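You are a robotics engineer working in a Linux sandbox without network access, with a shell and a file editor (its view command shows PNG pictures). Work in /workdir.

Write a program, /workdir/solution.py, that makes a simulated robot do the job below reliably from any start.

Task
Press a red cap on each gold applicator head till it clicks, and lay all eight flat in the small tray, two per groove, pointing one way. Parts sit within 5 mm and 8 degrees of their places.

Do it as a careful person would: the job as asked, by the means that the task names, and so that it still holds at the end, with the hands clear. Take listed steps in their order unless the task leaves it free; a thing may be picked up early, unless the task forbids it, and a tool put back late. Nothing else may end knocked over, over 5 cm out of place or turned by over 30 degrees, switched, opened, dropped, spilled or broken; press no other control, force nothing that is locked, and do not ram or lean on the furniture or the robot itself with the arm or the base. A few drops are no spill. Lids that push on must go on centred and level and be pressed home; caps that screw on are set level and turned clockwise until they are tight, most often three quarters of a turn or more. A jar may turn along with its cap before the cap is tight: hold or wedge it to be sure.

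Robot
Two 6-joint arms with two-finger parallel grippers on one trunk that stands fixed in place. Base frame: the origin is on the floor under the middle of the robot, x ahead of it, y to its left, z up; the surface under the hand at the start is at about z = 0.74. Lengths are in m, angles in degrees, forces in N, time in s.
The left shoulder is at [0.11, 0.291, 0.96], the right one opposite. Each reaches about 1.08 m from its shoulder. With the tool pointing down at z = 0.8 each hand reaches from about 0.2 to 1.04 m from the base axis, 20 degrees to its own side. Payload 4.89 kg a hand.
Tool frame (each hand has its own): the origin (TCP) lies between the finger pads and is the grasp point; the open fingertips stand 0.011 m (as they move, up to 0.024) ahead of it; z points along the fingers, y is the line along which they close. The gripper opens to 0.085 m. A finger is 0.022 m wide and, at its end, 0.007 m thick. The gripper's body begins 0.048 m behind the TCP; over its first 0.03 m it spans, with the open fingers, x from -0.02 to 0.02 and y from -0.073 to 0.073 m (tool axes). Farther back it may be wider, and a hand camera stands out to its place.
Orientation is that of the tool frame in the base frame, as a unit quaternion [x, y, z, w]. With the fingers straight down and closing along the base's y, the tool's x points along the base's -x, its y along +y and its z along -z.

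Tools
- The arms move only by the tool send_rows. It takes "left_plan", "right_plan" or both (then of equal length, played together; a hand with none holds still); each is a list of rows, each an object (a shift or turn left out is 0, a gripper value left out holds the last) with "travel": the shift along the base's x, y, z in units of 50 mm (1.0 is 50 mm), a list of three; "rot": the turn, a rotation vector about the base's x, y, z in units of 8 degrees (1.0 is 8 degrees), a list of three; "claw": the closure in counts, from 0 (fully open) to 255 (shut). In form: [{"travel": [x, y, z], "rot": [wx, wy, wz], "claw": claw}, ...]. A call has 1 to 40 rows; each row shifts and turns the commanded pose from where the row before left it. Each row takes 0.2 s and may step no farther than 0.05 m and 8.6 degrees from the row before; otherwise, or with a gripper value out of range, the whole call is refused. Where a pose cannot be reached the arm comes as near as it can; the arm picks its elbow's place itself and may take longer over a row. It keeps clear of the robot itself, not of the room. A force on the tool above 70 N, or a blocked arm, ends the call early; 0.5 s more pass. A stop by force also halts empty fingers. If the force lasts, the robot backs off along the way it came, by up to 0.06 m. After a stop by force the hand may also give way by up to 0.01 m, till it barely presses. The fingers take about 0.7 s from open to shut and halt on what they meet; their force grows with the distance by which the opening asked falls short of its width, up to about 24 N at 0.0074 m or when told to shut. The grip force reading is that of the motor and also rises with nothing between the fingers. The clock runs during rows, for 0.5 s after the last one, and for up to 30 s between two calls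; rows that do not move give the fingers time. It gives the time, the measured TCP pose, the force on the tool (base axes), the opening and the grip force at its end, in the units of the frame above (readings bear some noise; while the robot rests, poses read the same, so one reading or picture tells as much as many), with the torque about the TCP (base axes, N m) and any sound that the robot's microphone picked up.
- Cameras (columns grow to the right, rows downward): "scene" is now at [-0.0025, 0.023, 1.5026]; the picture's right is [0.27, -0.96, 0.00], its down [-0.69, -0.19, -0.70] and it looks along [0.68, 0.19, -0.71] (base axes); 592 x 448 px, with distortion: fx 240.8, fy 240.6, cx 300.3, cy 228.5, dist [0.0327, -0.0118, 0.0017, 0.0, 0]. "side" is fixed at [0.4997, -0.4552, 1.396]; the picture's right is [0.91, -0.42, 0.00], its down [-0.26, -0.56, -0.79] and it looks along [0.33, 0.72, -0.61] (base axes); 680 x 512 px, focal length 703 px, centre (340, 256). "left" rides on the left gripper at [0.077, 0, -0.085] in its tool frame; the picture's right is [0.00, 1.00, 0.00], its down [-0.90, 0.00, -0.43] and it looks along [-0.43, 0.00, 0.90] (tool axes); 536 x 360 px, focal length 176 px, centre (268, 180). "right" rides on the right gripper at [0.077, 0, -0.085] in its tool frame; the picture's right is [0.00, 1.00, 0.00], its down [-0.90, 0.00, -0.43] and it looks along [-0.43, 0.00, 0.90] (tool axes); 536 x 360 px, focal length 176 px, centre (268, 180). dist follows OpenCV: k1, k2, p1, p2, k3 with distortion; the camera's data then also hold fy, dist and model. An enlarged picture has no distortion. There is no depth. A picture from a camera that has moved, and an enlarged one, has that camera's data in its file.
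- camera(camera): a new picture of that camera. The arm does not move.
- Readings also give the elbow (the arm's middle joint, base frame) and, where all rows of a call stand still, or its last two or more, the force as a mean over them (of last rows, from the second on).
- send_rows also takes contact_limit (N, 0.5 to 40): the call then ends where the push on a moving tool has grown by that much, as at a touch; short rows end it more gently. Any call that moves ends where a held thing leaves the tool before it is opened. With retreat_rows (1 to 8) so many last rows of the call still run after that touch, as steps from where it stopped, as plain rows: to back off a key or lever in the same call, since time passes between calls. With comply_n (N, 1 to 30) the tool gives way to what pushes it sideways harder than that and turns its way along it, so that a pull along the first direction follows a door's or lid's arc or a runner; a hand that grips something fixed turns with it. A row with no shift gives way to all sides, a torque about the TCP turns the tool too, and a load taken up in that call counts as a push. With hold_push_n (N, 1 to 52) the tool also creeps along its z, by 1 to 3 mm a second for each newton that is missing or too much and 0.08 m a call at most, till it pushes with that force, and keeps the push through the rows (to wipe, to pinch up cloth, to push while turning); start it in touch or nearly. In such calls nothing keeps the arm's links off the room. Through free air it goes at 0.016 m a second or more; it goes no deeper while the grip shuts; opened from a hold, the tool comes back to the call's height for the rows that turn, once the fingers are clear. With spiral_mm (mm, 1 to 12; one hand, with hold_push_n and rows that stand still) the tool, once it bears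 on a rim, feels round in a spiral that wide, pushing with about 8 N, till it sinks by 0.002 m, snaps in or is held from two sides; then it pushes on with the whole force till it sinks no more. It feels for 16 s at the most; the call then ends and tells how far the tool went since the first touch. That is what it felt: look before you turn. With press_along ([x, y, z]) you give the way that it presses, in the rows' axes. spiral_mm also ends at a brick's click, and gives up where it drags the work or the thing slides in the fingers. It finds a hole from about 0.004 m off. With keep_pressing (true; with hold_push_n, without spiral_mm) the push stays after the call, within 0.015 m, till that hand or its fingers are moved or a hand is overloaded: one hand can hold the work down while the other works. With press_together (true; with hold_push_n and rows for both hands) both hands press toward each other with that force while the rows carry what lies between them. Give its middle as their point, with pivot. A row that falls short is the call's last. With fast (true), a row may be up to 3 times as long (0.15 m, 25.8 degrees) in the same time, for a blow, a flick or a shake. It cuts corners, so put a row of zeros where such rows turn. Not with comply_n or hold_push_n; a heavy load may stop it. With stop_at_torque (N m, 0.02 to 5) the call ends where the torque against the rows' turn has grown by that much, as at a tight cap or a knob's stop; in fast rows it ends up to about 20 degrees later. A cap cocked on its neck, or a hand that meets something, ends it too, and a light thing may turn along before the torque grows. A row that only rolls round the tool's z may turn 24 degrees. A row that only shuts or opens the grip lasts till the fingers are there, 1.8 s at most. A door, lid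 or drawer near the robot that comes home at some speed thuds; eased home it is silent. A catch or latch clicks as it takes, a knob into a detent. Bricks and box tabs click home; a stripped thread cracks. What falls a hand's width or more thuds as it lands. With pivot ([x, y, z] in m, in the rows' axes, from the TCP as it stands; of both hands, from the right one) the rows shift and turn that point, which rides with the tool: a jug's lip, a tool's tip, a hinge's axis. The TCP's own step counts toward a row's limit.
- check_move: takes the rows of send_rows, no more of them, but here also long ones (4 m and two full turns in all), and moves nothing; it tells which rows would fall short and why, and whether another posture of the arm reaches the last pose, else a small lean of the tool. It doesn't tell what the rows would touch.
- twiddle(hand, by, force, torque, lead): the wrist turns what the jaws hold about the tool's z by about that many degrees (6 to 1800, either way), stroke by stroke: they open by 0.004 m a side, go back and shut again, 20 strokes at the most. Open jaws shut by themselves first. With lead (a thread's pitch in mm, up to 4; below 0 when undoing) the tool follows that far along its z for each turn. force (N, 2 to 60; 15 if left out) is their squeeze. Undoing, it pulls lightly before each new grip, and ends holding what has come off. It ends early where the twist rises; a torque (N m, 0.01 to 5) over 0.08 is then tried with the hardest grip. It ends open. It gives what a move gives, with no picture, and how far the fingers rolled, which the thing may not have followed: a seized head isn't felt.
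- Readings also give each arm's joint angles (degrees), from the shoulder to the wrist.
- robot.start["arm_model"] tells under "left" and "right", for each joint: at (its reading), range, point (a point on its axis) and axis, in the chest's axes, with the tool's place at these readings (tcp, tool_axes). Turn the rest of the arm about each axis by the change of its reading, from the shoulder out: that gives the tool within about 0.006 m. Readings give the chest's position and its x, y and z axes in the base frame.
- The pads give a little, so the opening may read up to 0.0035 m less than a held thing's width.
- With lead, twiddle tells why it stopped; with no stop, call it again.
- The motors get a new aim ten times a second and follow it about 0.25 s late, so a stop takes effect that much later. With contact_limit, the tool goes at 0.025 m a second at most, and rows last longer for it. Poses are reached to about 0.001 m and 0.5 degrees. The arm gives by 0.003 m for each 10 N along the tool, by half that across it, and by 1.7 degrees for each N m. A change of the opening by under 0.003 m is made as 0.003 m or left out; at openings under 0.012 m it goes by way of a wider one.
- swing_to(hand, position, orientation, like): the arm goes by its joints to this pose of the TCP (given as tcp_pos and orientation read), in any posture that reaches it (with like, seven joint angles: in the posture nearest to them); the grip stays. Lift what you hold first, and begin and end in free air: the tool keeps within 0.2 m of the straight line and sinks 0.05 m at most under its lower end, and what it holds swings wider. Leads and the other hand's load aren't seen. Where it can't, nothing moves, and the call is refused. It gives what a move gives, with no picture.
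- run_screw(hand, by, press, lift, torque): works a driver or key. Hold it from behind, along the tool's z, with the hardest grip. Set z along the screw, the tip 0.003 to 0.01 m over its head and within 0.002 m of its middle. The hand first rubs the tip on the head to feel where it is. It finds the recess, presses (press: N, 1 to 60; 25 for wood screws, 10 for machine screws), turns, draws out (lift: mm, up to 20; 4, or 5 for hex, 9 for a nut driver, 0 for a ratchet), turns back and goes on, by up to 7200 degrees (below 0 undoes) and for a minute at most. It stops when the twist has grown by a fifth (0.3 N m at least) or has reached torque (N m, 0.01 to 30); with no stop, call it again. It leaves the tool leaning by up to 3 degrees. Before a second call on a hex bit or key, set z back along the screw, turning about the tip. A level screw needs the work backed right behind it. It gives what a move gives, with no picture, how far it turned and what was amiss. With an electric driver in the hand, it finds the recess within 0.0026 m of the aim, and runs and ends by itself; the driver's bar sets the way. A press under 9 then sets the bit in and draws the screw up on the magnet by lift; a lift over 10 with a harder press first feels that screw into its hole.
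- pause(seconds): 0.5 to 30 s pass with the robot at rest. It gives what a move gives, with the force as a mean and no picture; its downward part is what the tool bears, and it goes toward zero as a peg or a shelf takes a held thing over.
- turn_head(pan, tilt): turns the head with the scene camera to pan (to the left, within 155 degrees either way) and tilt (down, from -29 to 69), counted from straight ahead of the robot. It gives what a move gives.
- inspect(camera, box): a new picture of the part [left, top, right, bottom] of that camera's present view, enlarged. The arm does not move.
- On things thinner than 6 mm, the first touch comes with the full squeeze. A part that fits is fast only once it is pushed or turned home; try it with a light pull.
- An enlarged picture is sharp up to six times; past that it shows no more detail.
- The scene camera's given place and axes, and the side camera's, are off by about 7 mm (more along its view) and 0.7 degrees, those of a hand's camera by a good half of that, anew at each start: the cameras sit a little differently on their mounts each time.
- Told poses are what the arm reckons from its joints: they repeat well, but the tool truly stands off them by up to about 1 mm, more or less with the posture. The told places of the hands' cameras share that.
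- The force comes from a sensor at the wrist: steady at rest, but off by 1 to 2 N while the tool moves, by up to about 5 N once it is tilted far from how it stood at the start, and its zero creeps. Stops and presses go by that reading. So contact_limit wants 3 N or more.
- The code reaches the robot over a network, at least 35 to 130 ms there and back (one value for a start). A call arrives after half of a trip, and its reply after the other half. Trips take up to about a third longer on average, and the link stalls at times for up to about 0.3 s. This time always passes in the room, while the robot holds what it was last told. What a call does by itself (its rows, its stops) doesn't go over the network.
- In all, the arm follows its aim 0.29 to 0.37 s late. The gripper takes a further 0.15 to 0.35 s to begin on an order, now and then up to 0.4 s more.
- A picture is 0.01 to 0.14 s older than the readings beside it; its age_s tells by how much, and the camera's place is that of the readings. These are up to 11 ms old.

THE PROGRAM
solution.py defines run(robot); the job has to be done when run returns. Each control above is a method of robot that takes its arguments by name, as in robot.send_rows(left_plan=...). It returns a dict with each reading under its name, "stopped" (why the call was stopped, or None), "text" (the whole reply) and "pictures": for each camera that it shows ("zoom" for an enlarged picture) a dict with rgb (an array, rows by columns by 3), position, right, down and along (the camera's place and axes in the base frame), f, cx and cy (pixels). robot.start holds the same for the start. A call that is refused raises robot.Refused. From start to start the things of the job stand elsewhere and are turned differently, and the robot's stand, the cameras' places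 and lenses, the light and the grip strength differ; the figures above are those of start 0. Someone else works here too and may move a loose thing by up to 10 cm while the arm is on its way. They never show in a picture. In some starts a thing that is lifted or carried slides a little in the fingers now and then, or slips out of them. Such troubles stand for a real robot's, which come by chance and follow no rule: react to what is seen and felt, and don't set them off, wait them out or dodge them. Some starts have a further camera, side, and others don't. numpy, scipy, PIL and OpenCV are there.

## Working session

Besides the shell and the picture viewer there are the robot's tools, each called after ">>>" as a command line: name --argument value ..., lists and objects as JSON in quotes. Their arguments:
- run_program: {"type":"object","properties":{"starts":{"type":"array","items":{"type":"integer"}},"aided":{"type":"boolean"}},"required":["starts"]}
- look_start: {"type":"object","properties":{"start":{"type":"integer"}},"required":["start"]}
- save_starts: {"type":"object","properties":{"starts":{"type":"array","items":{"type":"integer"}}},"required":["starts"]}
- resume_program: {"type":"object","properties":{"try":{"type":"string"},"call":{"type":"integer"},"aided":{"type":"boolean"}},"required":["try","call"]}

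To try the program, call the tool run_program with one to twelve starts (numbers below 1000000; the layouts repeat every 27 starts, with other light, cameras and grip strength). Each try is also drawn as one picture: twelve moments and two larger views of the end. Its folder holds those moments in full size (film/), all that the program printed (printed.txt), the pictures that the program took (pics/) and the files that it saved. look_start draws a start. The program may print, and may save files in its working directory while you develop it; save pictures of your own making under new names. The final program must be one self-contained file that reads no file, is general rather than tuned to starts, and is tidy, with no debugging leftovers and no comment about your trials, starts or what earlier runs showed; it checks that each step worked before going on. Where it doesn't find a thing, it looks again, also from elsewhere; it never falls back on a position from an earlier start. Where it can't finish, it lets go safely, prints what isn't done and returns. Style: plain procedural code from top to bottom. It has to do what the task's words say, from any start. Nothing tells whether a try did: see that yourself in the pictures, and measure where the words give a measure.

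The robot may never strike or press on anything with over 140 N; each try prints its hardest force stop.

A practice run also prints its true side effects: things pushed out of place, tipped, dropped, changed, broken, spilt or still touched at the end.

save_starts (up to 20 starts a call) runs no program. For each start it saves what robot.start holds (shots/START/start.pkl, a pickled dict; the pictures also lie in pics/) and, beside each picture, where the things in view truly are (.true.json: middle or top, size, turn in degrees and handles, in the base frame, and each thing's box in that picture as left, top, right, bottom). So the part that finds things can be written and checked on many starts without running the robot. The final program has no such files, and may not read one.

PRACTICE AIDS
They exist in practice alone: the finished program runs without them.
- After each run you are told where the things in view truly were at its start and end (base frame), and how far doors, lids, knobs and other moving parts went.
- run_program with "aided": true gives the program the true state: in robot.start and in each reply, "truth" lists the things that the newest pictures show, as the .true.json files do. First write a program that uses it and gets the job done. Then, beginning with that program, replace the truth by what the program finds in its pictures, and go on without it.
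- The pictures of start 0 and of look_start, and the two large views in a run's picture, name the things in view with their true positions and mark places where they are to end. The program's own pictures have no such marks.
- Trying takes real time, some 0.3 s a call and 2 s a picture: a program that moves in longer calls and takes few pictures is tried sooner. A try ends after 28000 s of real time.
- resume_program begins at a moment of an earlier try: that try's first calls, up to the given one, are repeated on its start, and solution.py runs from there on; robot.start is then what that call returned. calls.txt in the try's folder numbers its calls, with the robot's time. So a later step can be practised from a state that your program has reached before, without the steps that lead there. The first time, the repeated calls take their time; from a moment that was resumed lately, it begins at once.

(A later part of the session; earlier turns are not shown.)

>>> run_program --starts '[108,113,116,122,128,129,131,132,133,1001,5003,77777]'

```text
start 108: the program ran to its end; ended at 740 s after 341 calls; force stops 0; side effects: none; picture: runs/012_start108/film.png
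truly, at the start (base frame, m): small grooved tray middle [0.672, 0.23, 0.747], turned -89.0 degrees; gold applicator head middle [0.768, 0.378, 0.747], turned 66.0 degrees; gold applicator head middle [0.592, 0.114, 0.747], turned 163.0 degrees; gold applicator head middle [0.599, 0.386, 0.747], turned 157.0 degrees; gold applicator head middle [0.877, 0.15, 0.747], turned 109.0 degrees; gold applicator head middle [0.718, 0.045, 0.747], turned -5.0 degrees; gold applicator head middle [0.78, 0.118, 0.747], turned 180.0 degrees; gold applicator head middle [0.659, 0.082, 0.747], turned -168.0 degrees; gold applicator head middle [0.836, 0.36, 0.747], turned 169.0 degrees; red cap middle [0.752, 0.26, 0.752], turned 1.0 degrees; red cap middle [0.753, 0.205, 0.752], turned 1.0 degrees; red cap middle [0.698, 0.259, 0.752], turned 1.0 degrees; red cap middle [0.699, 0.201, 0.752], turned 1.0 degrees; red cap middle [0.644, 0.258, 0.752], turned 1.0 degrees; red cap middle [0.645, 0.202, 0.752], turned 1.0 degrees; red cap middle [0.59, 0.255, 0.752], turned 1.0 degrees
truly, at the end (base frame, m): small grooved tray middle [0.672, 0.233, 0.747], turned -89.0 degrees; gold applicator head middle [0.752, 0.266, 0.752], turned 1.0 degrees; gold applicator head middle [0.59, 0.261, 0.752], turned 1.0 degrees; gold applicator head middle [0.698, 0.263, 0.752], turned 1.0 degrees; gold applicator head middle [0.753, 0.212, 0.752], turned 1.0 degrees; gold applicator head middle [0.645, 0.21, 0.752], turned 1.0 degrees; gold applicator head middle [0.699, 0.21, 0.752], turned 1.0 degrees; gold applicator head middle [0.591, 0.208, 0.752], turned 1.0 degrees; gold applicator head middle [0.644, 0.262, 0.752], turned 1.0 degrees; red cap middle [0.752, 0.258, 0.752], turned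 1.0 degrees; red cap middle [0.753, 0.205, 0.752], turned 1.0 degrees; red cap middle [0.698, 0.255, 0.752], turned 1.0 degrees; red cap middle [0.699, 0.203, 0.752], turned 1.0 degrees; red cap middle [0.644, 0.254, 0.752], turned 1.0 degrees; red cap middle [0.645, 0.203, 0.752], turned 1.0 degrees; red cap middle [0.59, 0.254, 0.752], turned 1.0 degrees
All eight heads are capped and lie in the tray.

start 113: the program ran to its end; ended at 777 s after 361 calls; force stops 0; side effects: none; picture: runs/012_start113/film.png
truly, at the start (base frame, m): small grooved tray middle [0.746, 0.18, 0.747], turned -90.0 degrees; gold applicator head middle [0.875, -0.003, 0.747], turned 41.0 degrees; gold applicator head middle [0.689, -0.057, 0.747], turned -161.0 degrees; gold applicator head middle [0.616, 0.029, 0.747], turned -147.0 degrees; gold applicator head middle [0.862, 0.317, 0.747], turned -33.0 degrees; gold applicator head middle [0.805, 0.426, 0.747], turned 137.0 degrees; gold applicator head middle [0.907, 0.185, 0.747], turned 140.0 degrees; gold applicator head middle [0.789, 0.497, 0.747], turned -106.0 degrees; gold applicator head middle [0.703, 0.068, 0.747], turned -177.0 degrees; red cap middle [0.827, 0.207, 0.752], turned 0.0 degrees; red cap middle [0.827, 0.153, 0.752], turned 0.0 degrees; red cap middle [0.773, 0.208, 0.752], turned 0.0 degrees; red cap middle [0.773, 0.15, 0.752], turned 0.0 degrees; red cap middle [0.719, 0.209, 0.752], turned 0.0 degrees; red cap middle [0.719, 0.152, 0.752], turned 0.0 degrees; red cap middle [0.665, 0.207, 0.752], turned 0.0 degrees
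truly, at the end (base frame, m): small grooved tray middle [0.746, 0.179, 0.747], turned -90.0 degrees; gold applicator head middle [0.827, 0.155, 0.752], turned 0.0 degrees; gold applicator head middle [0.665, 0.157, 0.752], turned 0.0 degrees; gold applicator head middle [0.719, 0.156, 0.752], turned 0.0 degrees; gold applicator head middle [0.827, 0.209, 0.752], turned 0.0 degrees; gold applicator head middle [0.773, 0.207, 0.752], turned 0.0 degrees; gold applicator head middle [0.665, 0.21, 0.752], turned 0.0 degrees; gold applicator head middle [0.719, 0.21, 0.752], turned 0.0 degrees; gold applicator head middle [0.773, 0.156, 0.752], turned 0.0 degrees; red cap middle [0.827, 0.202, 0.752], turned 0.0 degrees; red cap middle [0.827, 0.148, 0.752], turned 0.0 degrees; red cap middle [0.773, 0.2, 0.752], turned 0.0 degrees; red cap middle [0.773, 0.149, 0.752], turned 0.0 degrees; red cap middle [0.719, 0.203, 0.752], turned 0.0 degrees; red cap middle [0.719, 0.149, 0.752], turned 0.0 degrees; red cap middle [0.665, 0.202, 0.752], turned 0.0 degrees
All eight heads are capped and lie in the tray.

start 116: the program ran to its end; ended at 705 s after 344 calls; force stops 0; side effects: none; picture: runs/012_start116/film.png
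truly, at the start (base frame, m): small grooved tray middle [0.746, 0.28, 0.747], turned -90.0 degrees; gold applicator head middle [0.801, 0.155, 0.747], turned -121.0 degrees; gold applicator head middle [0.702, 0.447, 0.747], turned -51.0 degrees; gold applicator head middle [0.77, 0.43, 0.747], turned -15.0 degrees; gold applicator head middle [0.736, 0.013, 0.747], turned -44.0 degrees; gold applicator head middle [0.593, 0.308, 0.747], turned 37.0 degrees; gold applicator head middle [0.708, 0.143, 0.747], turned 95.0 degrees; gold applicator head middle [0.925, 0.18, 0.747], turned 107.0 degrees; gold applicator head middle [0.909, 0.309, 0.747], turned -58.0 degrees; red cap middle [0.827, 0.307, 0.752], turned 0.0 degrees; red cap middle [0.827, 0.253, 0.752], turned 0.0 degrees; red cap middle [0.773, 0.308, 0.752], turned 0.0 degrees; red cap middle [0.773, 0.25, 0.752], turned 0.0 degrees; red cap middle [0.719, 0.309, 0.752], turned 0.0 degrees; red cap middle [0.719, 0.252, 0.752], turned 0.0 degrees; red cap middle [0.665, 0.307, 0.752], turned 0.0 degrees
truly, at the end (base frame, m): small grooved tray middle [0.745, 0.283, 0.747], turned -90.0 degrees; gold applicator head middle [0.772, 0.26, 0.752], turned 0.0 degrees; gold applicator head middle [0.826, 0.312, 0.752], turned 0.0 degrees; gold applicator head middle [0.826, 0.26, 0.752], turned 0.0 degrees; gold applicator head middle [0.664, 0.259, 0.752], turned 0.0 degrees; gold applicator head middle [0.718, 0.314, 0.752], turned 0.0 degrees; gold applicator head middle [0.718, 0.26, 0.752], turned 0.0 degrees; gold applicator head middle [0.664, 0.312, 0.752], turned 0.0 degrees; gold applicator head middle [0.772, 0.314, 0.752], turned 0.0 degrees; red cap middle [0.826, 0.305, 0.752], turned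 0.0 degrees; red cap middle [0.826, 0.253, 0.752], turned 0.0 degrees; red cap middle [0.772, 0.307, 0.752], turned 0.0 degrees; red cap middle [0.772, 0.252, 0.752], turned 0.0 degrees; red cap middle [0.718, 0.307, 0.752], turned 0.0 degrees; red cap middle [0.718, 0.253, 0.752], turned 0.0 degrees; red cap middle [0.664, 0.305, 0.752], turned 0.0 degrees
All eight heads are capped and lie in the tray.

start 122: the program ran to its end; ended at 734 s after 351 calls; force stops 0; side effects: none; picture: runs/012_start122/film.png
truly, at the start (base frame, m): small grooved tray middle [0.605, 0.266, 0.747], turned -84.0 degrees; gold applicator head middle [0.703, 0.502, 0.747], turned 115.0 degrees; gold applicator head middle [0.607, 0.088, 0.747], turned 151.0 degrees; gold applicator head middle [0.773, 0.342, 0.747], turned -61.0 degrees; gold applicator head middle [0.512, 0.129, 0.747], turned 128.0 degrees; gold applicator head middle [0.686, 0.407, 0.747], turned 44.0 degrees; gold applicator head middle [0.582, 0.434, 0.747], turned 13.0 degrees; gold applicator head middle [0.831, 0.253, 0.747], turned -151.0 degrees; gold applicator head middle [0.77, 0.105, 0.747], turned -155.0 degrees; red cap middle [0.683, 0.302, 0.752], turned 6.0 degrees; red cap middle [0.689, 0.248, 0.752], turned 6.0 degrees; red cap middle [0.629, 0.297, 0.752], turned 6.0 degrees; red cap middle [0.635, 0.239, 0.752], turned 6.0 degrees; red cap middle [0.575, 0.292, 0.752], turned 6.0 degrees; red cap middle [0.581, 0.236, 0.752], turned 6.0 degrees; red cap middle [0.522, 0.284, 0.752], turned 6.0 degrees
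truly, at the end (base frame, m): small grooved tray middle [0.604, 0.269, 0.747], turned -83.0 degrees; gold applicator head middle [0.574, 0.295, 0.752], turned 7.0 degrees; gold applicator head middle [0.58, 0.243, 0.752], turned 7.0 degrees; gold applicator head middle [0.52, 0.288, 0.752], turned 7.0 degrees; gold applicator head middle [0.527, 0.236, 0.752], turned 7.0 degrees; gold applicator head middle [0.681, 0.308, 0.752], turned 7.0 degrees; gold applicator head middle [0.627, 0.302, 0.752], turned 7.0 degrees; gold applicator head middle [0.634, 0.25, 0.752], turned 7.0 degrees; gold applicator head middle [0.687, 0.256, 0.752], turned 7.0 degrees; red cap middle [0.682, 0.301, 0.752], turned 7.0 degrees; red cap middle [0.688, 0.249, 0.752], turned 7.0 degrees; red cap middle [0.628, 0.295, 0.752], turned 7.0 degrees; red cap middle [0.635, 0.243, 0.752], turned 7.0 degrees; red cap middle [0.575, 0.288, 0.752], turned 7.0 degrees; red cap middle [0.581, 0.235, 0.752], turned 7.0 degrees; red cap middle [0.521, 0.281, 0.752], turned 7.0 degrees
All eight heads are capped and lie in the tray.

start 128: the program ran to its end; ended at 718 s after 345 calls; force stops 0; side effects: none; picture: runs/012_start128/film.png
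truly, at the start (base frame, m): small grooved tray middle [0.746, 0.18, 0.747], turned -90.0 degrees; gold applicator head middle [0.933, 0.424, 0.747], turned 154.0 degrees; gold applicator head middle [0.904, 0.067, 0.747], turned -98.0 degrees; gold applicator head middle [0.751, 0.035, 0.747], turned -43.0 degrees; gold applicator head middle [0.771, 0.29, 0.747], turned -17.0 degrees; gold applicator head middle [0.923, 0.243, 0.747], turned -111.0 degrees; gold applicator head middle [0.68, 0.34, 0.747], turned 114.0 degrees; gold applicator head middle [0.889, 0.35, 0.747], turned 8.0 degrees; gold applicator head middle [0.67, 0.001, 0.747], turned -17.0 degrees; red cap middle [0.827, 0.207, 0.752], turned 0.0 degrees; red cap middle [0.827, 0.153, 0.752], turned 0.0 degrees; red cap middle [0.773, 0.208, 0.752], turned 0.0 degrees; red cap middle [0.773, 0.15, 0.752], turned 0.0 degrees; red cap middle [0.719, 0.209, 0.752], turned 0.0 degrees; red cap middle [0.719, 0.152, 0.752], turned 0.0 degrees; red cap middle [0.665, 0.207, 0.752], turned 0.0 degrees
truly, at the end (base frame, m): small grooved tray middle [0.746, 0.184, 0.747], turned -90.0 degrees; gold applicator head middle [0.665, 0.214, 0.752], turned 0.0 degrees; gold applicator head middle [0.719, 0.16, 0.752], turned 0.0 degrees; gold applicator head middle [0.827, 0.16, 0.752], turned 0.0 degrees; gold applicator head middle [0.773, 0.214, 0.752], turned 0.0 degrees; gold applicator head middle [0.665, 0.16, 0.752], turned 0.0 degrees; gold applicator head middle [0.719, 0.212, 0.752], turned 0.0 degrees; gold applicator head middle [0.827, 0.213, 0.752], turned 0.0 degrees; gold applicator head middle [0.773, 0.161, 0.752], turned 0.0 degrees; red cap middle [0.827, 0.206, 0.752], turned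 0.0 degrees; red cap middle [0.827, 0.153, 0.752], turned 0.0 degrees; red cap middle [0.773, 0.207, 0.752], turned 0.0 degrees; red cap middle [0.773, 0.154, 0.752], turned 0.0 degrees; red cap middle [0.719, 0.205, 0.752], turned 0.0 degrees; red cap middle [0.719, 0.153, 0.752], turned 0.0 degrees; red cap middle [0.665, 0.207, 0.752], turned 0.0 degrees
All eight heads are capped and lie in the tray.

start 129: the program ran to its end; ended at 698 s after 345 calls; force stops 0; side effects: none; picture: runs/012_start129/film.png
truly, at the start (base frame, m): small grooved tray middle [0.707, 0.242, 0.747], turned -92.0 degrees; gold applicator head middle [0.744, 0.515, 0.747], turned 102.0 degrees; gold applicator head middle [0.819, 0.117, 0.747], turned -151.0 degrees; gold applicator head middle [0.649, 0.431, 0.747], turned 154.0 degrees; gold applicator head middle [0.61, -0.055, 0.747], turned 104.0 degrees; gold applicator head middle [0.686, 0.119, 0.747], turned 10.0 degrees; gold applicator head middle [0.722, 0.382, 0.747], turned -99.0 degrees; gold applicator head middle [0.901, 0.261, 0.747], turned -130.0 degrees; gold applicator head middle [0.747, 0.082, 0.747], turned -115.0 degrees; red cap middle [0.789, 0.267, 0.752], turned -2.0 degrees; red cap middle [0.787, 0.213, 0.752], turned -2.0 degrees; red cap middle [0.735, 0.269, 0.752], turned -2.0 degrees; red cap middle [0.733, 0.211, 0.752], turned -2.0 degrees; red cap middle [0.681, 0.271, 0.752], turned -2.0 degrees; red cap middle [0.679, 0.215, 0.752], turned -2.0 degrees; red cap middle [0.627, 0.271, 0.752], turned -2.0 degrees
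truly, at the end (base frame, m): small grooved tray middle [0.707, 0.242, 0.747], turned -92.0 degrees; gold applicator head middle [0.627, 0.274, 0.752], turned -2.0 degrees; gold applicator head middle [0.789, 0.271, 0.752], turned -2.0 degrees; gold applicator head middle [0.681, 0.273, 0.752], turned -2.0 degrees; gold applicator head middle [0.625, 0.221, 0.752], turned -2.0 degrees; gold applicator head middle [0.679, 0.219, 0.752], turned -2.0 degrees; gold applicator head middle [0.735, 0.27, 0.752], turned -2.0 degrees; gold applicator head middle [0.787, 0.216, 0.752], turned -2.0 degrees; gold applicator head middle [0.733, 0.218, 0.752], turned -2.0 degrees; red cap middle [0.788, 0.263, 0.752], turned -2.0 degrees; red cap middle [0.787, 0.209, 0.752], turned -2.0 degrees; red cap middle [0.734, 0.262, 0.752], turned -2.0 degrees; red cap middle [0.733, 0.21, 0.752], turned -2.0 degrees; red cap middle [0.681, 0.266, 0.752], turned -2.0 degrees; red cap middle [0.679, 0.212, 0.752], turned -2.0 degrees; red cap middle [0.626, 0.267, 0.752], turned -2.0 degrees
All eight heads are capped and lie in the tray.

start 131: the program ran to its end; ended at 699 s after 345 calls; force stops 0; side effects: none; picture: runs/012_start131/film.png
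truly, at the start (base frame, m): small grooved tray middle [0.646, 0.23, 0.747], turned -90.0 degrees; gold applicator head middle [0.496, 0.329, 0.747], turned -94.0 degrees; gold applicator head middle [0.819, 0.225, 0.747], turned 89.0 degrees; gold applicator head middle [0.733, 0.468, 0.747], turned 108.0 degrees; gold applicator head middle [0.775, 0.108, 0.747], turned 104.0 degrees; gold applicator head middle [0.805, 0.333, 0.747], turned 101.0 degrees; gold applicator head middle [0.757, 0.39, 0.747], turned -108.0 degrees; gold applicator head middle [0.505, 0.389, 0.747], turned -3.0 degrees; gold applicator head middle [0.621, 0.016, 0.747], turned -19.0 degrees; red cap middle [0.727, 0.257, 0.752], turned 0.0 degrees; red cap middle [0.727, 0.203, 0.752], turned 0.0 degrees; red cap middle [0.673, 0.258, 0.752], turned 0.0 degrees; red cap middle [0.673, 0.2, 0.752], turned 0.0 degrees; red cap middle [0.619, 0.259, 0.752], turned 0.0 degrees; red cap middle [0.619, 0.202, 0.752], turned 0.0 degrees; red cap middle [0.565, 0.257, 0.752], turned 0.0 degrees
truly, at the end (base frame, m): small grooved tray middle [0.646, 0.232, 0.747], turned -91.0 degrees; gold applicator head middle [0.565, 0.211, 0.752], turned -1.0 degrees; gold applicator head middle [0.565, 0.262, 0.752], turned -1.0 degrees; gold applicator head middle [0.673, 0.262, 0.752], turned -1.0 degrees; gold applicator head middle [0.673, 0.208, 0.752], turned -1.0 degrees; gold applicator head middle [0.619, 0.263, 0.752], turned -1.0 degrees; gold applicator head middle [0.727, 0.262, 0.752], turned -1.0 degrees; gold applicator head middle [0.619, 0.211, 0.752], turned -1.0 degrees; gold applicator head middle [0.727, 0.207, 0.752], turned -1.0 degrees; red cap middle [0.727, 0.254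, 0.752], turned -1.0 degrees; red cap middle [0.727, 0.2, 0.752], turned -1.0 degrees; red cap middle [0.673, 0.255, 0.752], turned -1.0 degrees; red cap middle [0.673, 0.201, 0.752], turned -1.0 degrees; red cap middle [0.619, 0.256, 0.752], turned -1.0 degrees; red cap middle [0.619, 0.204, 0.752], turned -1.0 degrees; red cap middle [0.565, 0.255, 0.752], turned -1.0 degrees
All eight heads are capped and lie in the tray.

start 132: the program ran to its end; ended at 748 s after 349 calls; force stops 0; side effects: none; picture: runs/012_start132/film.png
truly, at the start (base frame, m): small grooved tray middle [0.746, 0.28, 0.747], turned -90.0 degrees; gold applicator head middle [0.897, 0.425, 0.747], turned -83.0 degrees; gold applicator head middle [0.618, 0.467, 0.747], turned 65.0 degrees; gold applicator head middle [0.731, 0.432, 0.747], turned 70.0 degrees; gold applicator head middle [0.65, 0.139, 0.747], turned -43.0 degrees; gold applicator head middle [0.59, 0.339, 0.747], turned 128.0 degrees; gold applicator head middle [0.854, 0.154, 0.747], turned 102.0 degrees; gold applicator head middle [0.832, 0.395, 0.747], turned -128.0 degrees; gold applicator head middle [0.746, 0.043, 0.747], turned -131.0 degrees; red cap middle [0.827, 0.307, 0.752], turned 0.0 degrees; red cap middle [0.827, 0.253, 0.752], turned 0.0 degrees; red cap middle [0.773, 0.308, 0.752], turned 0.0 degrees; red cap middle [0.773, 0.25, 0.752], turned 0.0 degrees; red cap middle [0.719, 0.309, 0.752], turned 0.0 degrees; red cap middle [0.719, 0.252, 0.752], turned 0.0 degrees; red cap middle [0.665, 0.307, 0.752], turned 0.0 degrees
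truly, at the end (base frame, m): small grooved tray middle [0.746, 0.282, 0.747], turned -90.0 degrees; gold applicator head middle [0.665, 0.311, 0.752], turned 0.0 degrees; gold applicator head middle [0.719, 0.312, 0.752], turned 0.0 degrees; gold applicator head middle [0.827, 0.311, 0.752], turned 0.0 degrees; gold applicator head middle [0.773, 0.259, 0.752], turned 0.0 degrees; gold applicator head middle [0.665, 0.258, 0.752], turned 0.0 degrees; gold applicator head middle [0.827, 0.259, 0.752], turned 0.0 degrees; gold applicator head middle [0.773, 0.312, 0.752], turned 0.0 degrees; gold applicator head middle [0.719, 0.258, 0.752], turned 0.0 degrees; red cap middle [0.827, 0.304, 0.752], turned 0.0 degrees; red cap middle [0.827, 0.252, 0.752], turned 0.0 degrees; red cap middle [0.773, 0.305, 0.752], turned 0.0 degrees; red cap middle [0.773, 0.252, 0.752], turned 0.0 degrees; red cap middle [0.719, 0.304, 0.752], turned 0.0 degrees; red cap middle [0.719, 0.251, 0.752], turned 0.0 degrees; red cap middle [0.665, 0.303, 0.752], turned 0.0 degrees
All eight heads are capped and lie in the tray.

start 133: the program ran to its end; ended at 728 s after 353 calls; force stops 0; side effects: none; picture: runs/012_start133/film.png
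truly, at the start (base frame, m): small grooved tray middle [0.746, 0.18, 0.747], turned -90.0 degrees; gold applicator head middle [0.587, 0.215, 0.747], turned 102.0 degrees; gold applicator head middle [0.6, 0.319, 0.747], turned -27.0 degrees; gold applicator head middle [0.811, 0.361, 0.747], turned -85.0 degrees; gold applicator head middle [0.692, 0.064, 0.747], turned 114.0 degrees; gold applicator head middle [0.73, 0.344, 0.747], turned 81.0 degrees; gold applicator head middle [0.638, -0.016, 0.747], turned 31.0 degrees; gold applicator head middle [0.935, 0.207, 0.747], turned 5.0 degrees; gold applicator head middle [0.821, 0.043, 0.747], turned -24.0 degrees; red cap middle [0.827, 0.207, 0.752], turned 0.0 degrees; red cap middle [0.827, 0.153, 0.752], turned 0.0 degrees; red cap middle [0.773, 0.208, 0.752], turned 0.0 degrees; red cap middle [0.773, 0.15, 0.752], turned 0.0 degrees; red cap middle [0.719, 0.209, 0.752], turned 0.0 degrees; red cap middle [0.719, 0.152, 0.752], turned 0.0 degrees; red cap middle [0.665, 0.207, 0.752], turned 0.0 degrees
truly, at the end (base frame, m): small grooved tray middle [0.745, 0.183, 0.747], turned -90.0 degrees; gold applicator head middle [0.718, 0.214, 0.752], turned 0.0 degrees; gold applicator head middle [0.772, 0.213, 0.753], turned 0.0 degrees; gold applicator head middle [0.827, 0.16, 0.752], turned 0.0 degrees; gold applicator head middle [0.719, 0.159, 0.752], turned 0.0 degrees; gold applicator head middle [0.826, 0.213, 0.752], turned 0.0 degrees; gold applicator head middle [0.665, 0.159, 0.752], turned 0.0 degrees; gold applicator head middle [0.664, 0.212, 0.752], turned 0.0 degrees; gold applicator head middle [0.773, 0.16, 0.752], turned 0.0 degrees; red cap middle [0.826, 0.206, 0.752], turned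 0.0 degrees; red cap middle [0.827, 0.153, 0.752], turned 0.0 degrees; red cap middle [0.772, 0.206, 0.753], turned 0.0 degrees; red cap middle [0.773, 0.153, 0.752], turned 0.0 degrees; red cap middle [0.718, 0.207, 0.752], turned 0.0 degrees; red cap middle [0.719, 0.152, 0.752], turned 0.0 degrees; red cap middle [0.664, 0.205, 0.752], turned 0.0 degrees
All eight heads are capped and lie in the tray.

start 1001: the program ran to its end; ended at 768 s after 344 calls; force stops 0; side effects: none; picture: runs/012_start1001/film.png
truly, at the start (base frame, m): small grooved tray middle [0.45, 0.165, 0.747], turned -89.0 degrees; gold applicator head middle [0.59, 0.291, 0.747], turned 20.0 degrees; gold applicator head middle [0.611, 0.166, 0.747], turned -61.0 degrees; gold applicator head middle [0.568, 0.368, 0.747], turned 13.0 degrees; gold applicator head middle [0.317, -0.064, 0.747], turned 76.0 degrees; gold applicator head middle [0.321, 0.05, 0.747], turned 110.0 degrees; gold applicator head middle [0.346, 0.326, 0.747], turned -132.0 degrees; gold applicator head middle [0.457, 0.365, 0.747], turned 40.0 degrees; gold applicator head middle [0.572, -0.064, 0.747], turned -101.0 degrees; red cap middle [0.53, 0.195, 0.752], turned 1.0 degrees; red cap middle [0.532, 0.14, 0.752], turned 1.0 degrees; red cap middle [0.476, 0.193, 0.752], turned 1.0 degrees; red cap middle [0.478, 0.136, 0.752], turned 1.0 degrees; red cap middle [0.422, 0.193, 0.752], turned 1.0 degrees; red cap middle [0.424, 0.137, 0.752], turned 1.0 degrees; red cap middle [0.368, 0.19, 0.752], turned 1.0 degrees
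truly, at the end (base frame, m): small grooved tray middle [0.45, 0.163, 0.747], turned -89.0 degrees; gold applicator head middle [0.368, 0.19, 0.752], turned 2.0 degrees; gold applicator head middle [0.37, 0.138, 0.752], turned 1.0 degrees; gold applicator head middle [0.476, 0.192, 0.752], turned 2.0 degrees; gold applicator head middle [0.424, 0.138, 0.752], turned 1.0 degrees; gold applicator head middle [0.478, 0.14, 0.752], turned 1.0 degrees; gold applicator head middle [0.422, 0.191, 0.752], turned 1.0 degrees; gold applicator head middle [0.53, 0.194, 0.752], turned 1.0 degrees; gold applicator head middle [0.531, 0.142, 0.752], turned 1.0 degrees; red cap middle [0.53, 0.187, 0.752], turned 1.0 degrees; red cap middle [0.532, 0.135, 0.752], turned 1.0 degrees; red cap middle [0.476, 0.185, 0.752], turned 2.0 degrees; red cap middle [0.478, 0.133, 0.752], turned 1.0 degrees; red cap middle [0.422, 0.184, 0.752], turned 1.0 degrees; red cap middle [0.424, 0.131, 0.752], turned 1.0 degrees; red cap middle [0.368, 0.183, 0.752], turned 2.0 degrees
All eight heads are capped and lie in the tray.

start 5003: the program ran to its end; ended at 691 s after 344 calls; force stops 0; side effects: none; picture: runs/012_start5003/film.png
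truly, at the start (base frame, m): small grooved tray middle [0.746, 0.28, 0.747], turned -90.0 degrees; gold applicator head middle [0.801, 0.155, 0.747], turned -121.0 degrees; gold applicator head middle [0.702, 0.447, 0.747], turned -51.0 degrees; gold applicator head middle [0.77, 0.43, 0.747], turned -15.0 degrees; gold applicator head middle [0.736, 0.013, 0.747], turned -44.0 degrees; gold applicator head middle [0.593, 0.308, 0.747], turned 37.0 degrees; gold applicator head middle [0.708, 0.143, 0.747], turned 95.0 degrees; gold applicator head middle [0.925, 0.18, 0.747], turned 107.0 degrees; gold applicator head middle [0.909, 0.309, 0.747], turned -58.0 degrees; red cap middle [0.827, 0.307, 0.752], turned 0.0 degrees; red cap middle [0.827, 0.253, 0.752], turned 0.0 degrees; red cap middle [0.773, 0.308, 0.752], turned 0.0 degrees; red cap middle [0.773, 0.25, 0.752], turned 0.0 degrees; red cap middle [0.719, 0.309, 0.752], turned 0.0 degrees; red cap middle [0.719, 0.252, 0.752], turned 0.0 degrees; red cap middle [0.665, 0.307, 0.752], turned 0.0 degrees
truly, at the end (base frame, m): small grooved tray middle [0.746, 0.284, 0.747], turned -90.0 degrees; gold applicator head middle [0.773, 0.261, 0.752], turned 0.0 degrees; gold applicator head middle [0.827, 0.315, 0.752], turned 0.0 degrees; gold applicator head middle [0.827, 0.261, 0.752], turned 0.0 degrees; gold applicator head middle [0.665, 0.26, 0.752], turned 0.0 degrees; gold applicator head middle [0.719, 0.314, 0.752], turned 0.0 degrees; gold applicator head middle [0.719, 0.26, 0.752], turned 0.0 degrees; gold applicator head middle [0.665, 0.313, 0.752], turned 0.0 degrees; gold applicator head middle [0.773, 0.314, 0.752], turned 0.0 degrees; red cap middle [0.827, 0.308, 0.752],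 turned 0.0 degrees; red cap middle [0.827, 0.254, 0.752], turned 0.0 degrees; red cap middle [0.773, 0.307, 0.752], turned 0.0 degrees; red cap middle [0.773, 0.253, 0.752], turned 0.0 degrees; red cap middle [0.719, 0.306, 0.752], turned 0.0 degrees; red cap middle [0.719, 0.253, 0.752], turned 0.0 degrees; red cap middle [0.665, 0.306, 0.752], turned 0.0 degrees
All eight heads are capped and lie in the tray.

start 77777: the program ran to its end; ended at 728 s after 358 calls; force stops 0; side effects: none; picture: runs/012_start77777/film.png
truly, at the start (base frame, m): small grooved tray middle [0.846, 0.18, 0.747], turned -90.0 degrees; gold applicator head middle [0.688, 0.347, 0.747], turned -93.0 degrees; gold applicator head middle [0.815, 0.053, 0.747], turned 10.0 degrees; gold applicator head middle [0.694, 0.071, 0.747], turned -118.0 degrees; gold applicator head middle [0.687, 0.157, 0.747], turned 100.0 degrees; gold applicator head middle [0.79, 0.324, 0.747], turned 134.0 degrees; gold applicator head middle [0.955, 0.017, 0.747], turned 98.0 degrees; gold applicator head middle [1.006, 0.176, 0.747], turned -64.0 degrees; gold applicator head middle [1.014, 0.325, 0.747], turned 111.0 degrees; red cap middle [0.927, 0.207, 0.752], turned 0.0 degrees; red cap middle [0.927, 0.153, 0.752], turned 0.0 degrees; red cap middle [0.873, 0.208, 0.752], turned 0.0 degrees; red cap middle [0.873, 0.15, 0.752], turned 0.0 degrees; red cap middle [0.819, 0.209, 0.752], turned 0.0 degrees; red cap middle [0.819, 0.152, 0.752], turned 0.0 degrees; red cap middle [0.765, 0.207, 0.752], turned 0.0 degrees
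truly, at the end (base frame, m): small grooved tray middle [0.846, 0.176, 0.747], turned -90.0 degrees; gold applicator head middle [0.927, 0.206, 0.752], turned 0.0 degrees; gold applicator head middle [0.819, 0.153, 0.752], turned 0.0 degrees; gold applicator head middle [0.765, 0.152, 0.752], turned 0.0 degrees; gold applicator head middle [0.873, 0.206, 0.752], turned 0.0 degrees; gold applicator head middle [0.927, 0.153, 0.752], turned 0.0 degrees; gold applicator head middle [0.765, 0.206, 0.752], turned 0.0 degrees; gold applicator head middle [0.819, 0.207, 0.752], turned 0.0 degrees; gold applicator head middle [0.873, 0.153, 0.752], turned 0.0 degrees; red cap middle [0.927, 0.199, 0.752], turned 0.0 degrees; red cap middle [0.927, 0.146, 0.752], turned 0.0 degrees; red cap middle [0.873, 0.199, 0.752], turned 0.0 degrees; red cap middle [0.873, 0.146, 0.752], turned 0.0 degrees; red cap middle [0.819, 0.2, 0.752], turned 0.0 degrees; red cap middle [0.819, 0.145, 0.752], turned 0.0 degrees; red cap middle [0.765, 0.199, 0.752], turned 0.0 degrees
All eight heads are capped and lie in the tray.
```

View /workdir/runs/012_start122/film.png

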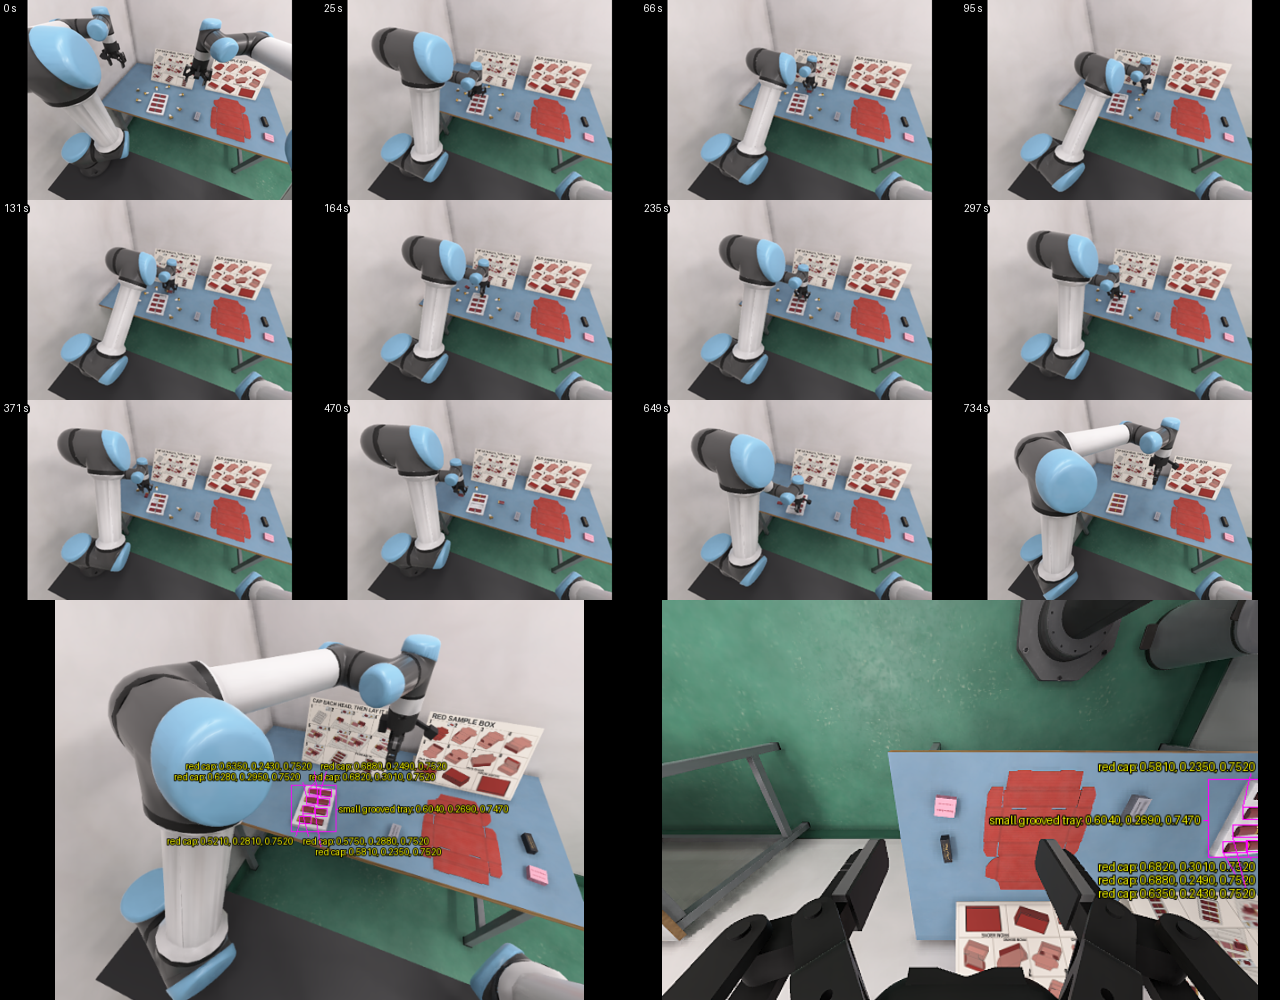

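```bash
cd /workdir; python3 dev/stat.py '012_*'; ls runs/012_start122 runs/012_start122/film; cat shots/0/pics/000_side.true.json 2>/dev/null | head -c 2500
```

```text
== 012_start1001 [2, 8, 8, 8, 8, 8] [] 2 p104 real 771 cpu 38
   slide x [ 0.8 -0.2  0.5 -0.6  1.5  0.6  0.3 -0.4  1.2 -0.5  0.6  0.4 -0.1  1.   0.4  0.5] max y 0.9 z 0.0 pitch 0.0
   outs [7.4, 8.0, 6.7, 6.7, 7.2, 7.4, 2.1, 2.8] gaps [50.6, 50.6, 50.6, 50.6, 50.6, 50.6, 50.6, 50.6] snaps 8
   worst fits [(0.32, 'p081'), (0.33, 'p027'), (0.35, 'p041'), (0.39, 'p061')] min room [16, 18, 27] heard {'snap'}
== 012_start108 [2, 8, 8, 8, 8, 8] [] 8 p101 real 748 cpu 34
   slide x [-0.2  0.3 -0.5 -0.3 -0.5  0.1 -0.6 -1.   0.   0.1 -1.2 -0.2 -0.7  0.  -1.   0.4] max y 1.2 z 0.0 pitch 0.0
   outs [6.5, 11.8, 3.3, 6.9, 2.8, 3.0, 7.3, 7.3] gaps [50.5, 50.5, 50.9, 50.5, 50.5, 50.5, 50.5, 50.5] snaps 8
   worst fits [(0.35, 'p018'), (0.35, 'p097'), (0.37, 'p058'), (1.17, 'p018')] min room [25, 32, 38] heard {'snap'}
== 012_start113 [2, 10, 8, 8, 8, 8] [] 3 p107 real 777 cpu 41
   slide x [-0.4  0.1  1.1 -0.7 -0.8  1.  -0.2 -0.2 -0.1  1.5  0.9 -0.4  1.6 -1.   0.  -0.4] max y 1.5 z 0.0 pitch 0.0
   outs [7.2, 5.8, 6.6, 6.1, 8.2, 7.3, 6.7, 7.3] gaps [50.4, 50.4, 50.4, 50.4, 50.4, 50.4, 50.4, 50.4] snaps 8
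   worst fits [(0.35, 'p082'), (0.35, 'p089'), (0.37, 'p107'), (0.41, 'p062')] min room [1, 4, 18] heard {'snap'}
== 012_start116 [2, 8, 8, 8, 8, 8] [] 4 p103 real 708 cpu 40
   slide x [ 0.3 -0.3  0.3  0.6  0.1 -1.4  0.4  0.2 -0.3  0.5  0.3  0.4  0.5 -0.4 -0.5 -0.1] max y 1.0 z 0.0 pitch 0.0
   outs [2.8, 6.7, 1.6, 6.3, 7.1, 7.6, 6.4, 6.6] gaps [50.3, 50.3, 50.3, 50.3, 50.3, 50.3, 50.3, 50.3] snaps 8
   worst fits [(0.36, 'p067'), (0.4, 'p021'), (0.42, 'p041'), (0.44, 'p103')] min room [16, 21, 31] heard {'snap'}
== 012_start122 [2, 9, 8, 8, 8, 8] [] 2 p104 real 708 cpu 37
   slide x [-0.6  0.1  1.  -0.7 -0.3 -0.4  1.6 -0.7 -0.3  0.2  0.3  0.4  1.   0.1 -0.8  0.8] max y 0.9 z 0.0 pitch 0.0
   outs [6.9, 6.7, 6.3, 6.9, 7.3, 6.5, 3.7, 6.6] gaps [50.4, 50.4, 50.4, 50.4, 50.4, 50.4, 50.4, 50.4] snaps 8
   worst fits [(0.35, 'p104'), (0.4, 'p081'), (0.41, 'p042'), (0.44, 'p021')] min room [22, 23, 26] heard {'snap'}
== 012_start128 [2, 8, 8, 8, 8, 8] [] 0 p105 real 699 cpu 36
   slide x [ 0.1  0.1  0.5 -0.5  1.4  0.1  0.4 -0.3  0.4 -0.2 -0.4 -0.3  0.3 -0.7 -1.1 -0.2] max y 1.1 z 0.0 pitch 0.0
   outs [6.2, 6.8, 7.0, 7.0, 4.1, 8.1, 7.5, 7.0] gaps [50.4, 50.9, 50.4, 50.4, 50.4, 50.4, 50.4, 50.4] snaps 8
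   worst fits [(0.33, 'p028'), (0.33, 'p087'), (0.36, 'p027'), (0.39, 'p062')] min room [11, 24, 24] heard {'snap'}
== 012_start129 [2, 8, 8, 8, 8, 8] [] 5 p103 real 689 cpu 40
   slide x [ 0.8 -0.1  0.9 -0.1  1.1  0.5  1.4 -0.5  0.2  0.2  0.4 -0.1  1.4  0.2  1.6  0.1] max y 0.8 z 2.0 pitch 2.1
   outs [7.0, 7.5, 2.7, 4.4, 6.7, 7.9, 6.5, 6.8] gaps [50.3, 50.0, 50.3, 50.3, 50.3, 50.3, 50.0, 50.3] snaps 8
   worst fits [(0.35, 'p041'), (0.37, 'p061'), (0.37, 'p097'), (0.42, 'p103')] min room [19, 23, 23] heard {'snap'}
== 012_start131 [2, 8, 8, 8, 8, 8] [] 4 p101 real 712 cpu 35
   slide x [ 0.5  0.5 -0.6 -0.6 -0.1 -0.2 -1.1 -0.4  0.4 -0.5 -1.   0.  -0.2  0.3 -0.2  0.2] max y 1.4 z 0.0 pitch 0.0
   outs [4.4, 7.1, 7.1, 6.8, 8.0, 4.8, 7.7, 8.1] gaps [50.4, 50.4, 50.4, 50.4, 49.9, 50.4, 50.4, 50.4] snaps 8
   worst fits [(0.31, 'p085'), (0.36, 'p079'), (0.37, 'p101'), (0.39, 'p087')] min room [29, 45, 48] heard {'snap'}
== 012_start132 [2, 8, 8, 8, 8, 8] [] 8 p104 real 748 cpu 37
   slide x [-0.5 -0.1 -0.8  0.1  0.2  0.3 -0.3  0.1 -0.1  0.7 -0.7  0.4 -0.9 -0.  -0.1 -0.1] max y 1.0 z 0.0 pitch 0.0
   outs [7.0, 7.5, 2.2, 5.7, 8.1, 8.1, 6.0, 7.0] gaps [50.4, 50.4, 50.4, 50.4, 49.9, 50.4, 49.9, 50.4] snaps 8
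   worst fits [(0.35, 'p060'), (0.36, 'p041'), (0.38, 'p081'), (0.39, 'p061')] min room [12, 23, 31] heard {'snap'}
== 012_start133 [2, 9, 8, 8, 8, 8] [] 0 p106 real 712 cpu 42
   slide x [-0.6  0.1 -0.1  0.4 -0.1 -0.9  0.1  0.  -1.1  0.4 -0.6  0.3  0.4 -0.   0.6  0.1] max y 1.2 z 0.0 pitch 0.0
   outs [6.6, 6.8, 2.8, 6.7, 8.1, 6.7, 7.5, 6.7] gaps [50.5, 50.5, 50.5, 50.5, 50.5, 49.9, 50.5, 50.5] snaps 8
   worst fits [(0.3, 'p061'), (0.34, 'p100'), (0.37, 'p106'), (0.38, 'p062')] min room [11, 17, 23] heard {'snap'}
== 012_start5003 [2, 8, 8, 8, 8, 8] [] 1 p103 real 684 cpu 36
   slide x [-0.  -0.2 -0.2  0.3 -0.7 -0.1 -0.4  0.1  0.  -0.6  0.  -0.7  0.6 -1.  -0.5 -0.3] max y 1.0 z 0.0 pitch 0.0
   outs [6.4, 6.8, 6.6, 6.3, 7.8, 7.2, 2.1, 7.0] gaps [50.0, 50.4, 50.4, 50.4, 50.4, 50.0, 50.4, 50.4] snaps 8
   worst fits [(0.33, 'p081'), (0.35, 'p041'), (0.36, 'p061'), (0.37, 'p029')] min room [12, 21, 35] heard {'snap'}
== 012_start77777 [2, 9, 8, 8, 8, 8] [] 4 p105 real 730 cpu 37
   slide x [ 1.3 -0.2  1.5 -0.2  1.2 -0.3  0.7 -0.1  0.5  0.3  1.4  0.   0.6  1.9  1.2  0. ] max y 0.6 z 0.0 pitch 0.0
   outs [7.2, 7.4, 7.5, 8.1, 8.4, 9.7, 6.3, 7.2] gaps [50.3, 50.3, 50.3, 50.3, 50.3, 49.9, 50.3, 50.3] snaps 8
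   worst fits [(0.34, 'p105'), (0.35, 'p021'), (0.35, 'p105'), (0.36, 'p022')] min room [3, 4, 21] heard {'snap'}
runs/012_start122:
calls.txt
film
film.png
log.txt
map020.png
map104.png
pics
printed.txt
rec.pkl
solution.py

runs/012_start122/film:
00_0s.png
01_25s.png
02_66s.png
03_95s.png
04_131s.png
05_164s.png
06_235s.png
07_297s.png
08_371s.png
09_470s.png
10_649s.png
11_734s.png
{"time_s": 0.0, "things": [{"name": "small grooved tray", "centre": [0.672, 0.23, 0.747], "size": [0.141, 0.227, 0.014], "yaw": -89.0, "tilt": 0, "foot_top_z": [0.74, 0.754], "box": [147, 267, 340, 389]}, {"name": "gold applicator head", "centre": [0.768, 0.378, 0.747], "size": [0.031, 0.018, 0.044], "yaw": 66.0, "tilt": 99, "foot_top_z": [0.735, 0.759], "box": [256, 234, 286, 251]}, {"name": "gold applicator head", "centre": [0.592, 0.114, 0.747], "size": [0.031, 0.018, 0.044], "yaw": 163.0, "tilt": 99, "foot_top_z": [0.735, 0.759], "box": [196, 390, 223, 422]}, {"name": "gold applicator head", "centre": [0.599, 0.386, 0.747], "size": [0.031, 0.018, 0.044], "yaw": 157.0, "tilt": 99, "foot_top_z": [0.735, 0.759], "box": [147, 263, 167, 283]}, {"name": "gold applicator head", "centre": [0.877, 0.15, 0.747], "size": [0.031, 0.018, 0.044], "yaw": 109.0, "tilt": 99, "foot_top_z": [0.735, 0.759], "box": [387, 307, 419, 329]}, {"name": "gold applicator head", "centre": [0.718, 0.045, 0.747], "size": [0.031, 0.018, 0.044], "yaw": -5.0, "tilt": 99, "foot_top_z": [0.735, 0.759], "box": [313, 388, 342, 426]}, {"name": "gold applicator head", "centre": [0.78, 0.118, 0.747], "size": [0.031, 0.018, 0.044], "yaw": 180.0, "tilt": 99, "foot_top_z": [0.735, 0.759], "box": [341, 341, 370, 368]}, {"name": "gold applicator head", "centre": [0.659, 0.082, 0.747], "size": [0.031, 0.018, 0.044], "yaw": -168.0, "tilt":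 99, "foot_top_z": [0.735, 0.759], "box": [260, 392, 294, 422]}, {"name": "gold applicator head", "centre": [0.836, 0.36, 0.747], "size": [0.031, 0.018, 0.044], "yaw": 169.0, "tilt": 99, "foot_top_z": [0.735, 0.759], "box": [309, 231, 329, 251]}, {"name": "red cap", "centre": [0.752, 0.26, 0.752], "size": [0.031, 0.018, 0.042], "yaw": 1.0, "tilt": 90, "foot_top_z": [0.743, 0.761], "box": [274, 275, 306, 304]}, {"name": "red cap", "centre": [0.753, 0.205, 0.752], "size": [0.031, 0.018, 0.042], "yaw": 1.0, "tilt": 90, "foot_top_z": [0.743, 0.761], "box": [289, 297, 323, 327]}, {"name": "red cap", "centre": [0.698, 0.259, 0.752], "size": [0.031, 0.018, 0.042], "yaw": 1.0, "tilt": 90, "foot_top_z": [0.743, 0.761], "box": [238, 285, 270, 316]}, {"name": "red cap", "centre": [0.699, 0.201, 0.752], "size": [0.031, 0.018, 0.042], "yaw": 1.0, "tilt": 90, "foot_top_z": [0.743, 0.761], "box": [253, 311, 286, 340]}, {"name": "red cap", "centre": [0.644, 0.258, 0.752], "size": [0.031, 0.018, 0.042], "yaw": 1.0, "tilt": 90, "foot_top_z": [0.743, 0.761], "box": [206, 296, 232, 328
```

```bash
cd /workdir; ls runs; ls runs/001*/pics runs/002*/pics 2>/dev/null | head -60; ls pics | head; cat dev/rep.py; cat dev/t2.py; cat dev/lg.sh
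```

```text
003_start0
004_start0
005_start0
006_start0
006_start11
006_start14
006_start2
006_start3
006_start4
006_start5
006_start8
007_start0
007_start12
007_start19
007_start2
007_start5
007_start7
008_start0
009_start1
009_start11
009_start5
010_start11
010_start19
010_start2
010_start22
010_start26
010_start7
011_start28
011_start30
011_start31
011_start33
011_start36
011_start37
011_start39
011_start40
011_start42
011_start43
011_start44
011_start45
012_start1001
012_start108
012_start113
012_start116
012_start122
012_start128
012_start129
012_start131
012_start132
012_start133
012_start5003
012_start77777
import sys,glob,json,pickle; sys.path.insert(0,'/workdir/dev')
from main import *
import main
from PIL import Image
np.set_printoptions(precision=2,suppress=True,linewidth=200)
_FS={}
def pic(run,n):
    fs=_FS.setdefault(run,None) or sorted(glob.glob(f'/workdir/runs/{run}/pics/*zoom*.png'),key=lambda f:int(f.split('/')[-1].split('_')[0])); _FS[run]=fs
    f=fs[n-1]; j=json.load(open(f[:-4]+'.json')); j['rgb']=np.array(Image.open(f).convert('RGB')); return j
def mont(ims,cols,name='a.png'):
    ims=list(ims)+[np.zeros_like(ims[0])]*(-len(ims)%cols)
    cv2.imwrite('/workdir/'+name,np.vstack([np.hstack(ims[i:i+cols]) for i in range(0,len(ims),cols)])[...,::-1])
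def fake(picture,reading,mount=np.zeros(6),cast=None,tray=None,table=0.74,parts=()):
    job=SimpleNamespace(robot=SimpleNamespace(inspect=lambda **k:{'pictures':{'zoom':picture}}),reading=reading,table=table,mount=mount,cast=cast,tray=tray,parts=list(parts),held=None,troubles=[],lens_size=(536,360),shoulder=np.array([.06,.42,.96]))
    return job,look(job)
def draw(view,sights,part,im=None,tol=0.5):
    im=view.rgb.copy() if im is None else im
    for s in sights:
        E=np.concatenate(list(s.edges.values()))
        for e,r in zip(E,misfits([s],part)): cv2.circle(im,tuple(np.round(e).astype(int).tolist()),1,(255,0,255) if r>tol else (0,0,255) if r<-tol else (0,255,0),-1)
    for g in pieces(part).values():
        for p in g: cv2.polylines(im,[cv2.convexHull(np.round(project(view.camera,p)).astype('i4'))],True,(255,255,0),1)
    return im
def ps(p): return '%s%s yaw %.1f up %.2f out %.1f err %.2f'%(p.kind,p.pose[:3,3]*1000,yaw_of(p.pose),p.pose[2,2],p.out*1000,p.error)

_RC={}
def rec(run):
    if run not in _RC: _RC[run]=pickle.load(open(f'/workdir/runs/{run}/rec.pkl','rb'))
    return _RC[run]
def replay(run,n):
    r=rec(run)[n-1]; job,v=fake(pic(run,n),r['reading'],r['mount'],r['cast'],r['tray'],r['table'],r['parts']); job.held=r['held']; return job,v,r
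def truepart(t):
    k='head' if 'head' in t['name'] else 'cap'
    return new_part(k,shift(*t['centre'])@turn(z=t['yaw']-90)@turn(y=t['tilt']-90))
from rep import *
run=sys.argv[1]; ns=[int(a) for a in sys.argv[2:]]
ims=[]
for n in ns:
    im=pic(run,n)['rgb'].copy(); cv2.putText(im,'p%d'%n,(5,20),0,0.7,(0,255,0),2); ims.append(im)
mont(ims,3)
#!/bin/bash
# log without survey listings
grep -v "^ *[0-9.]* p[0-9]*        " /workdir/runs/$1/log.txt | cut -c1-${2:-190}
```

```bash
cd /workdir; ls runs/003_start0/pics | head -40; ls runs/004_start0/pics | head -20; cd dev; python3 t2.py 012_start122 1 2 3 10 11 12 102 103 104
```

```text
000_left.json
000_left.png
000_right.json
000_right.png
000_scene.json
000_scene.png
000_side.json
000_side.png
003_left.json
003_left.png
004_zoom.json
004_zoom.png
005_zoom.json
005_zoom.png
006_zoom.json
006_zoom.png
009_zoom.json
009_zoom.png
010_zoom.json
010_zoom.png
012_zoom.json
012_zoom.png
014_zoom.json
014_zoom.png
017_zoom.json
017_zoom.png
019_zoom.json
019_zoom.png
021_zoom.json
021_zoom.png
024_zoom.json
024_zoom.png
026_zoom.json
026_zoom.png
000_left.json
000_left.png
000_right.json
000_right.png
000_scene.json
000_scene.png
000_side.json
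000_side.png
009_left.json
009_left.png
015_left.json
015_left.png
021_left.json
021_left.png
027_left.json
027_left.png
033_left.json
033_left.png
039_left.json
039_left.png
```

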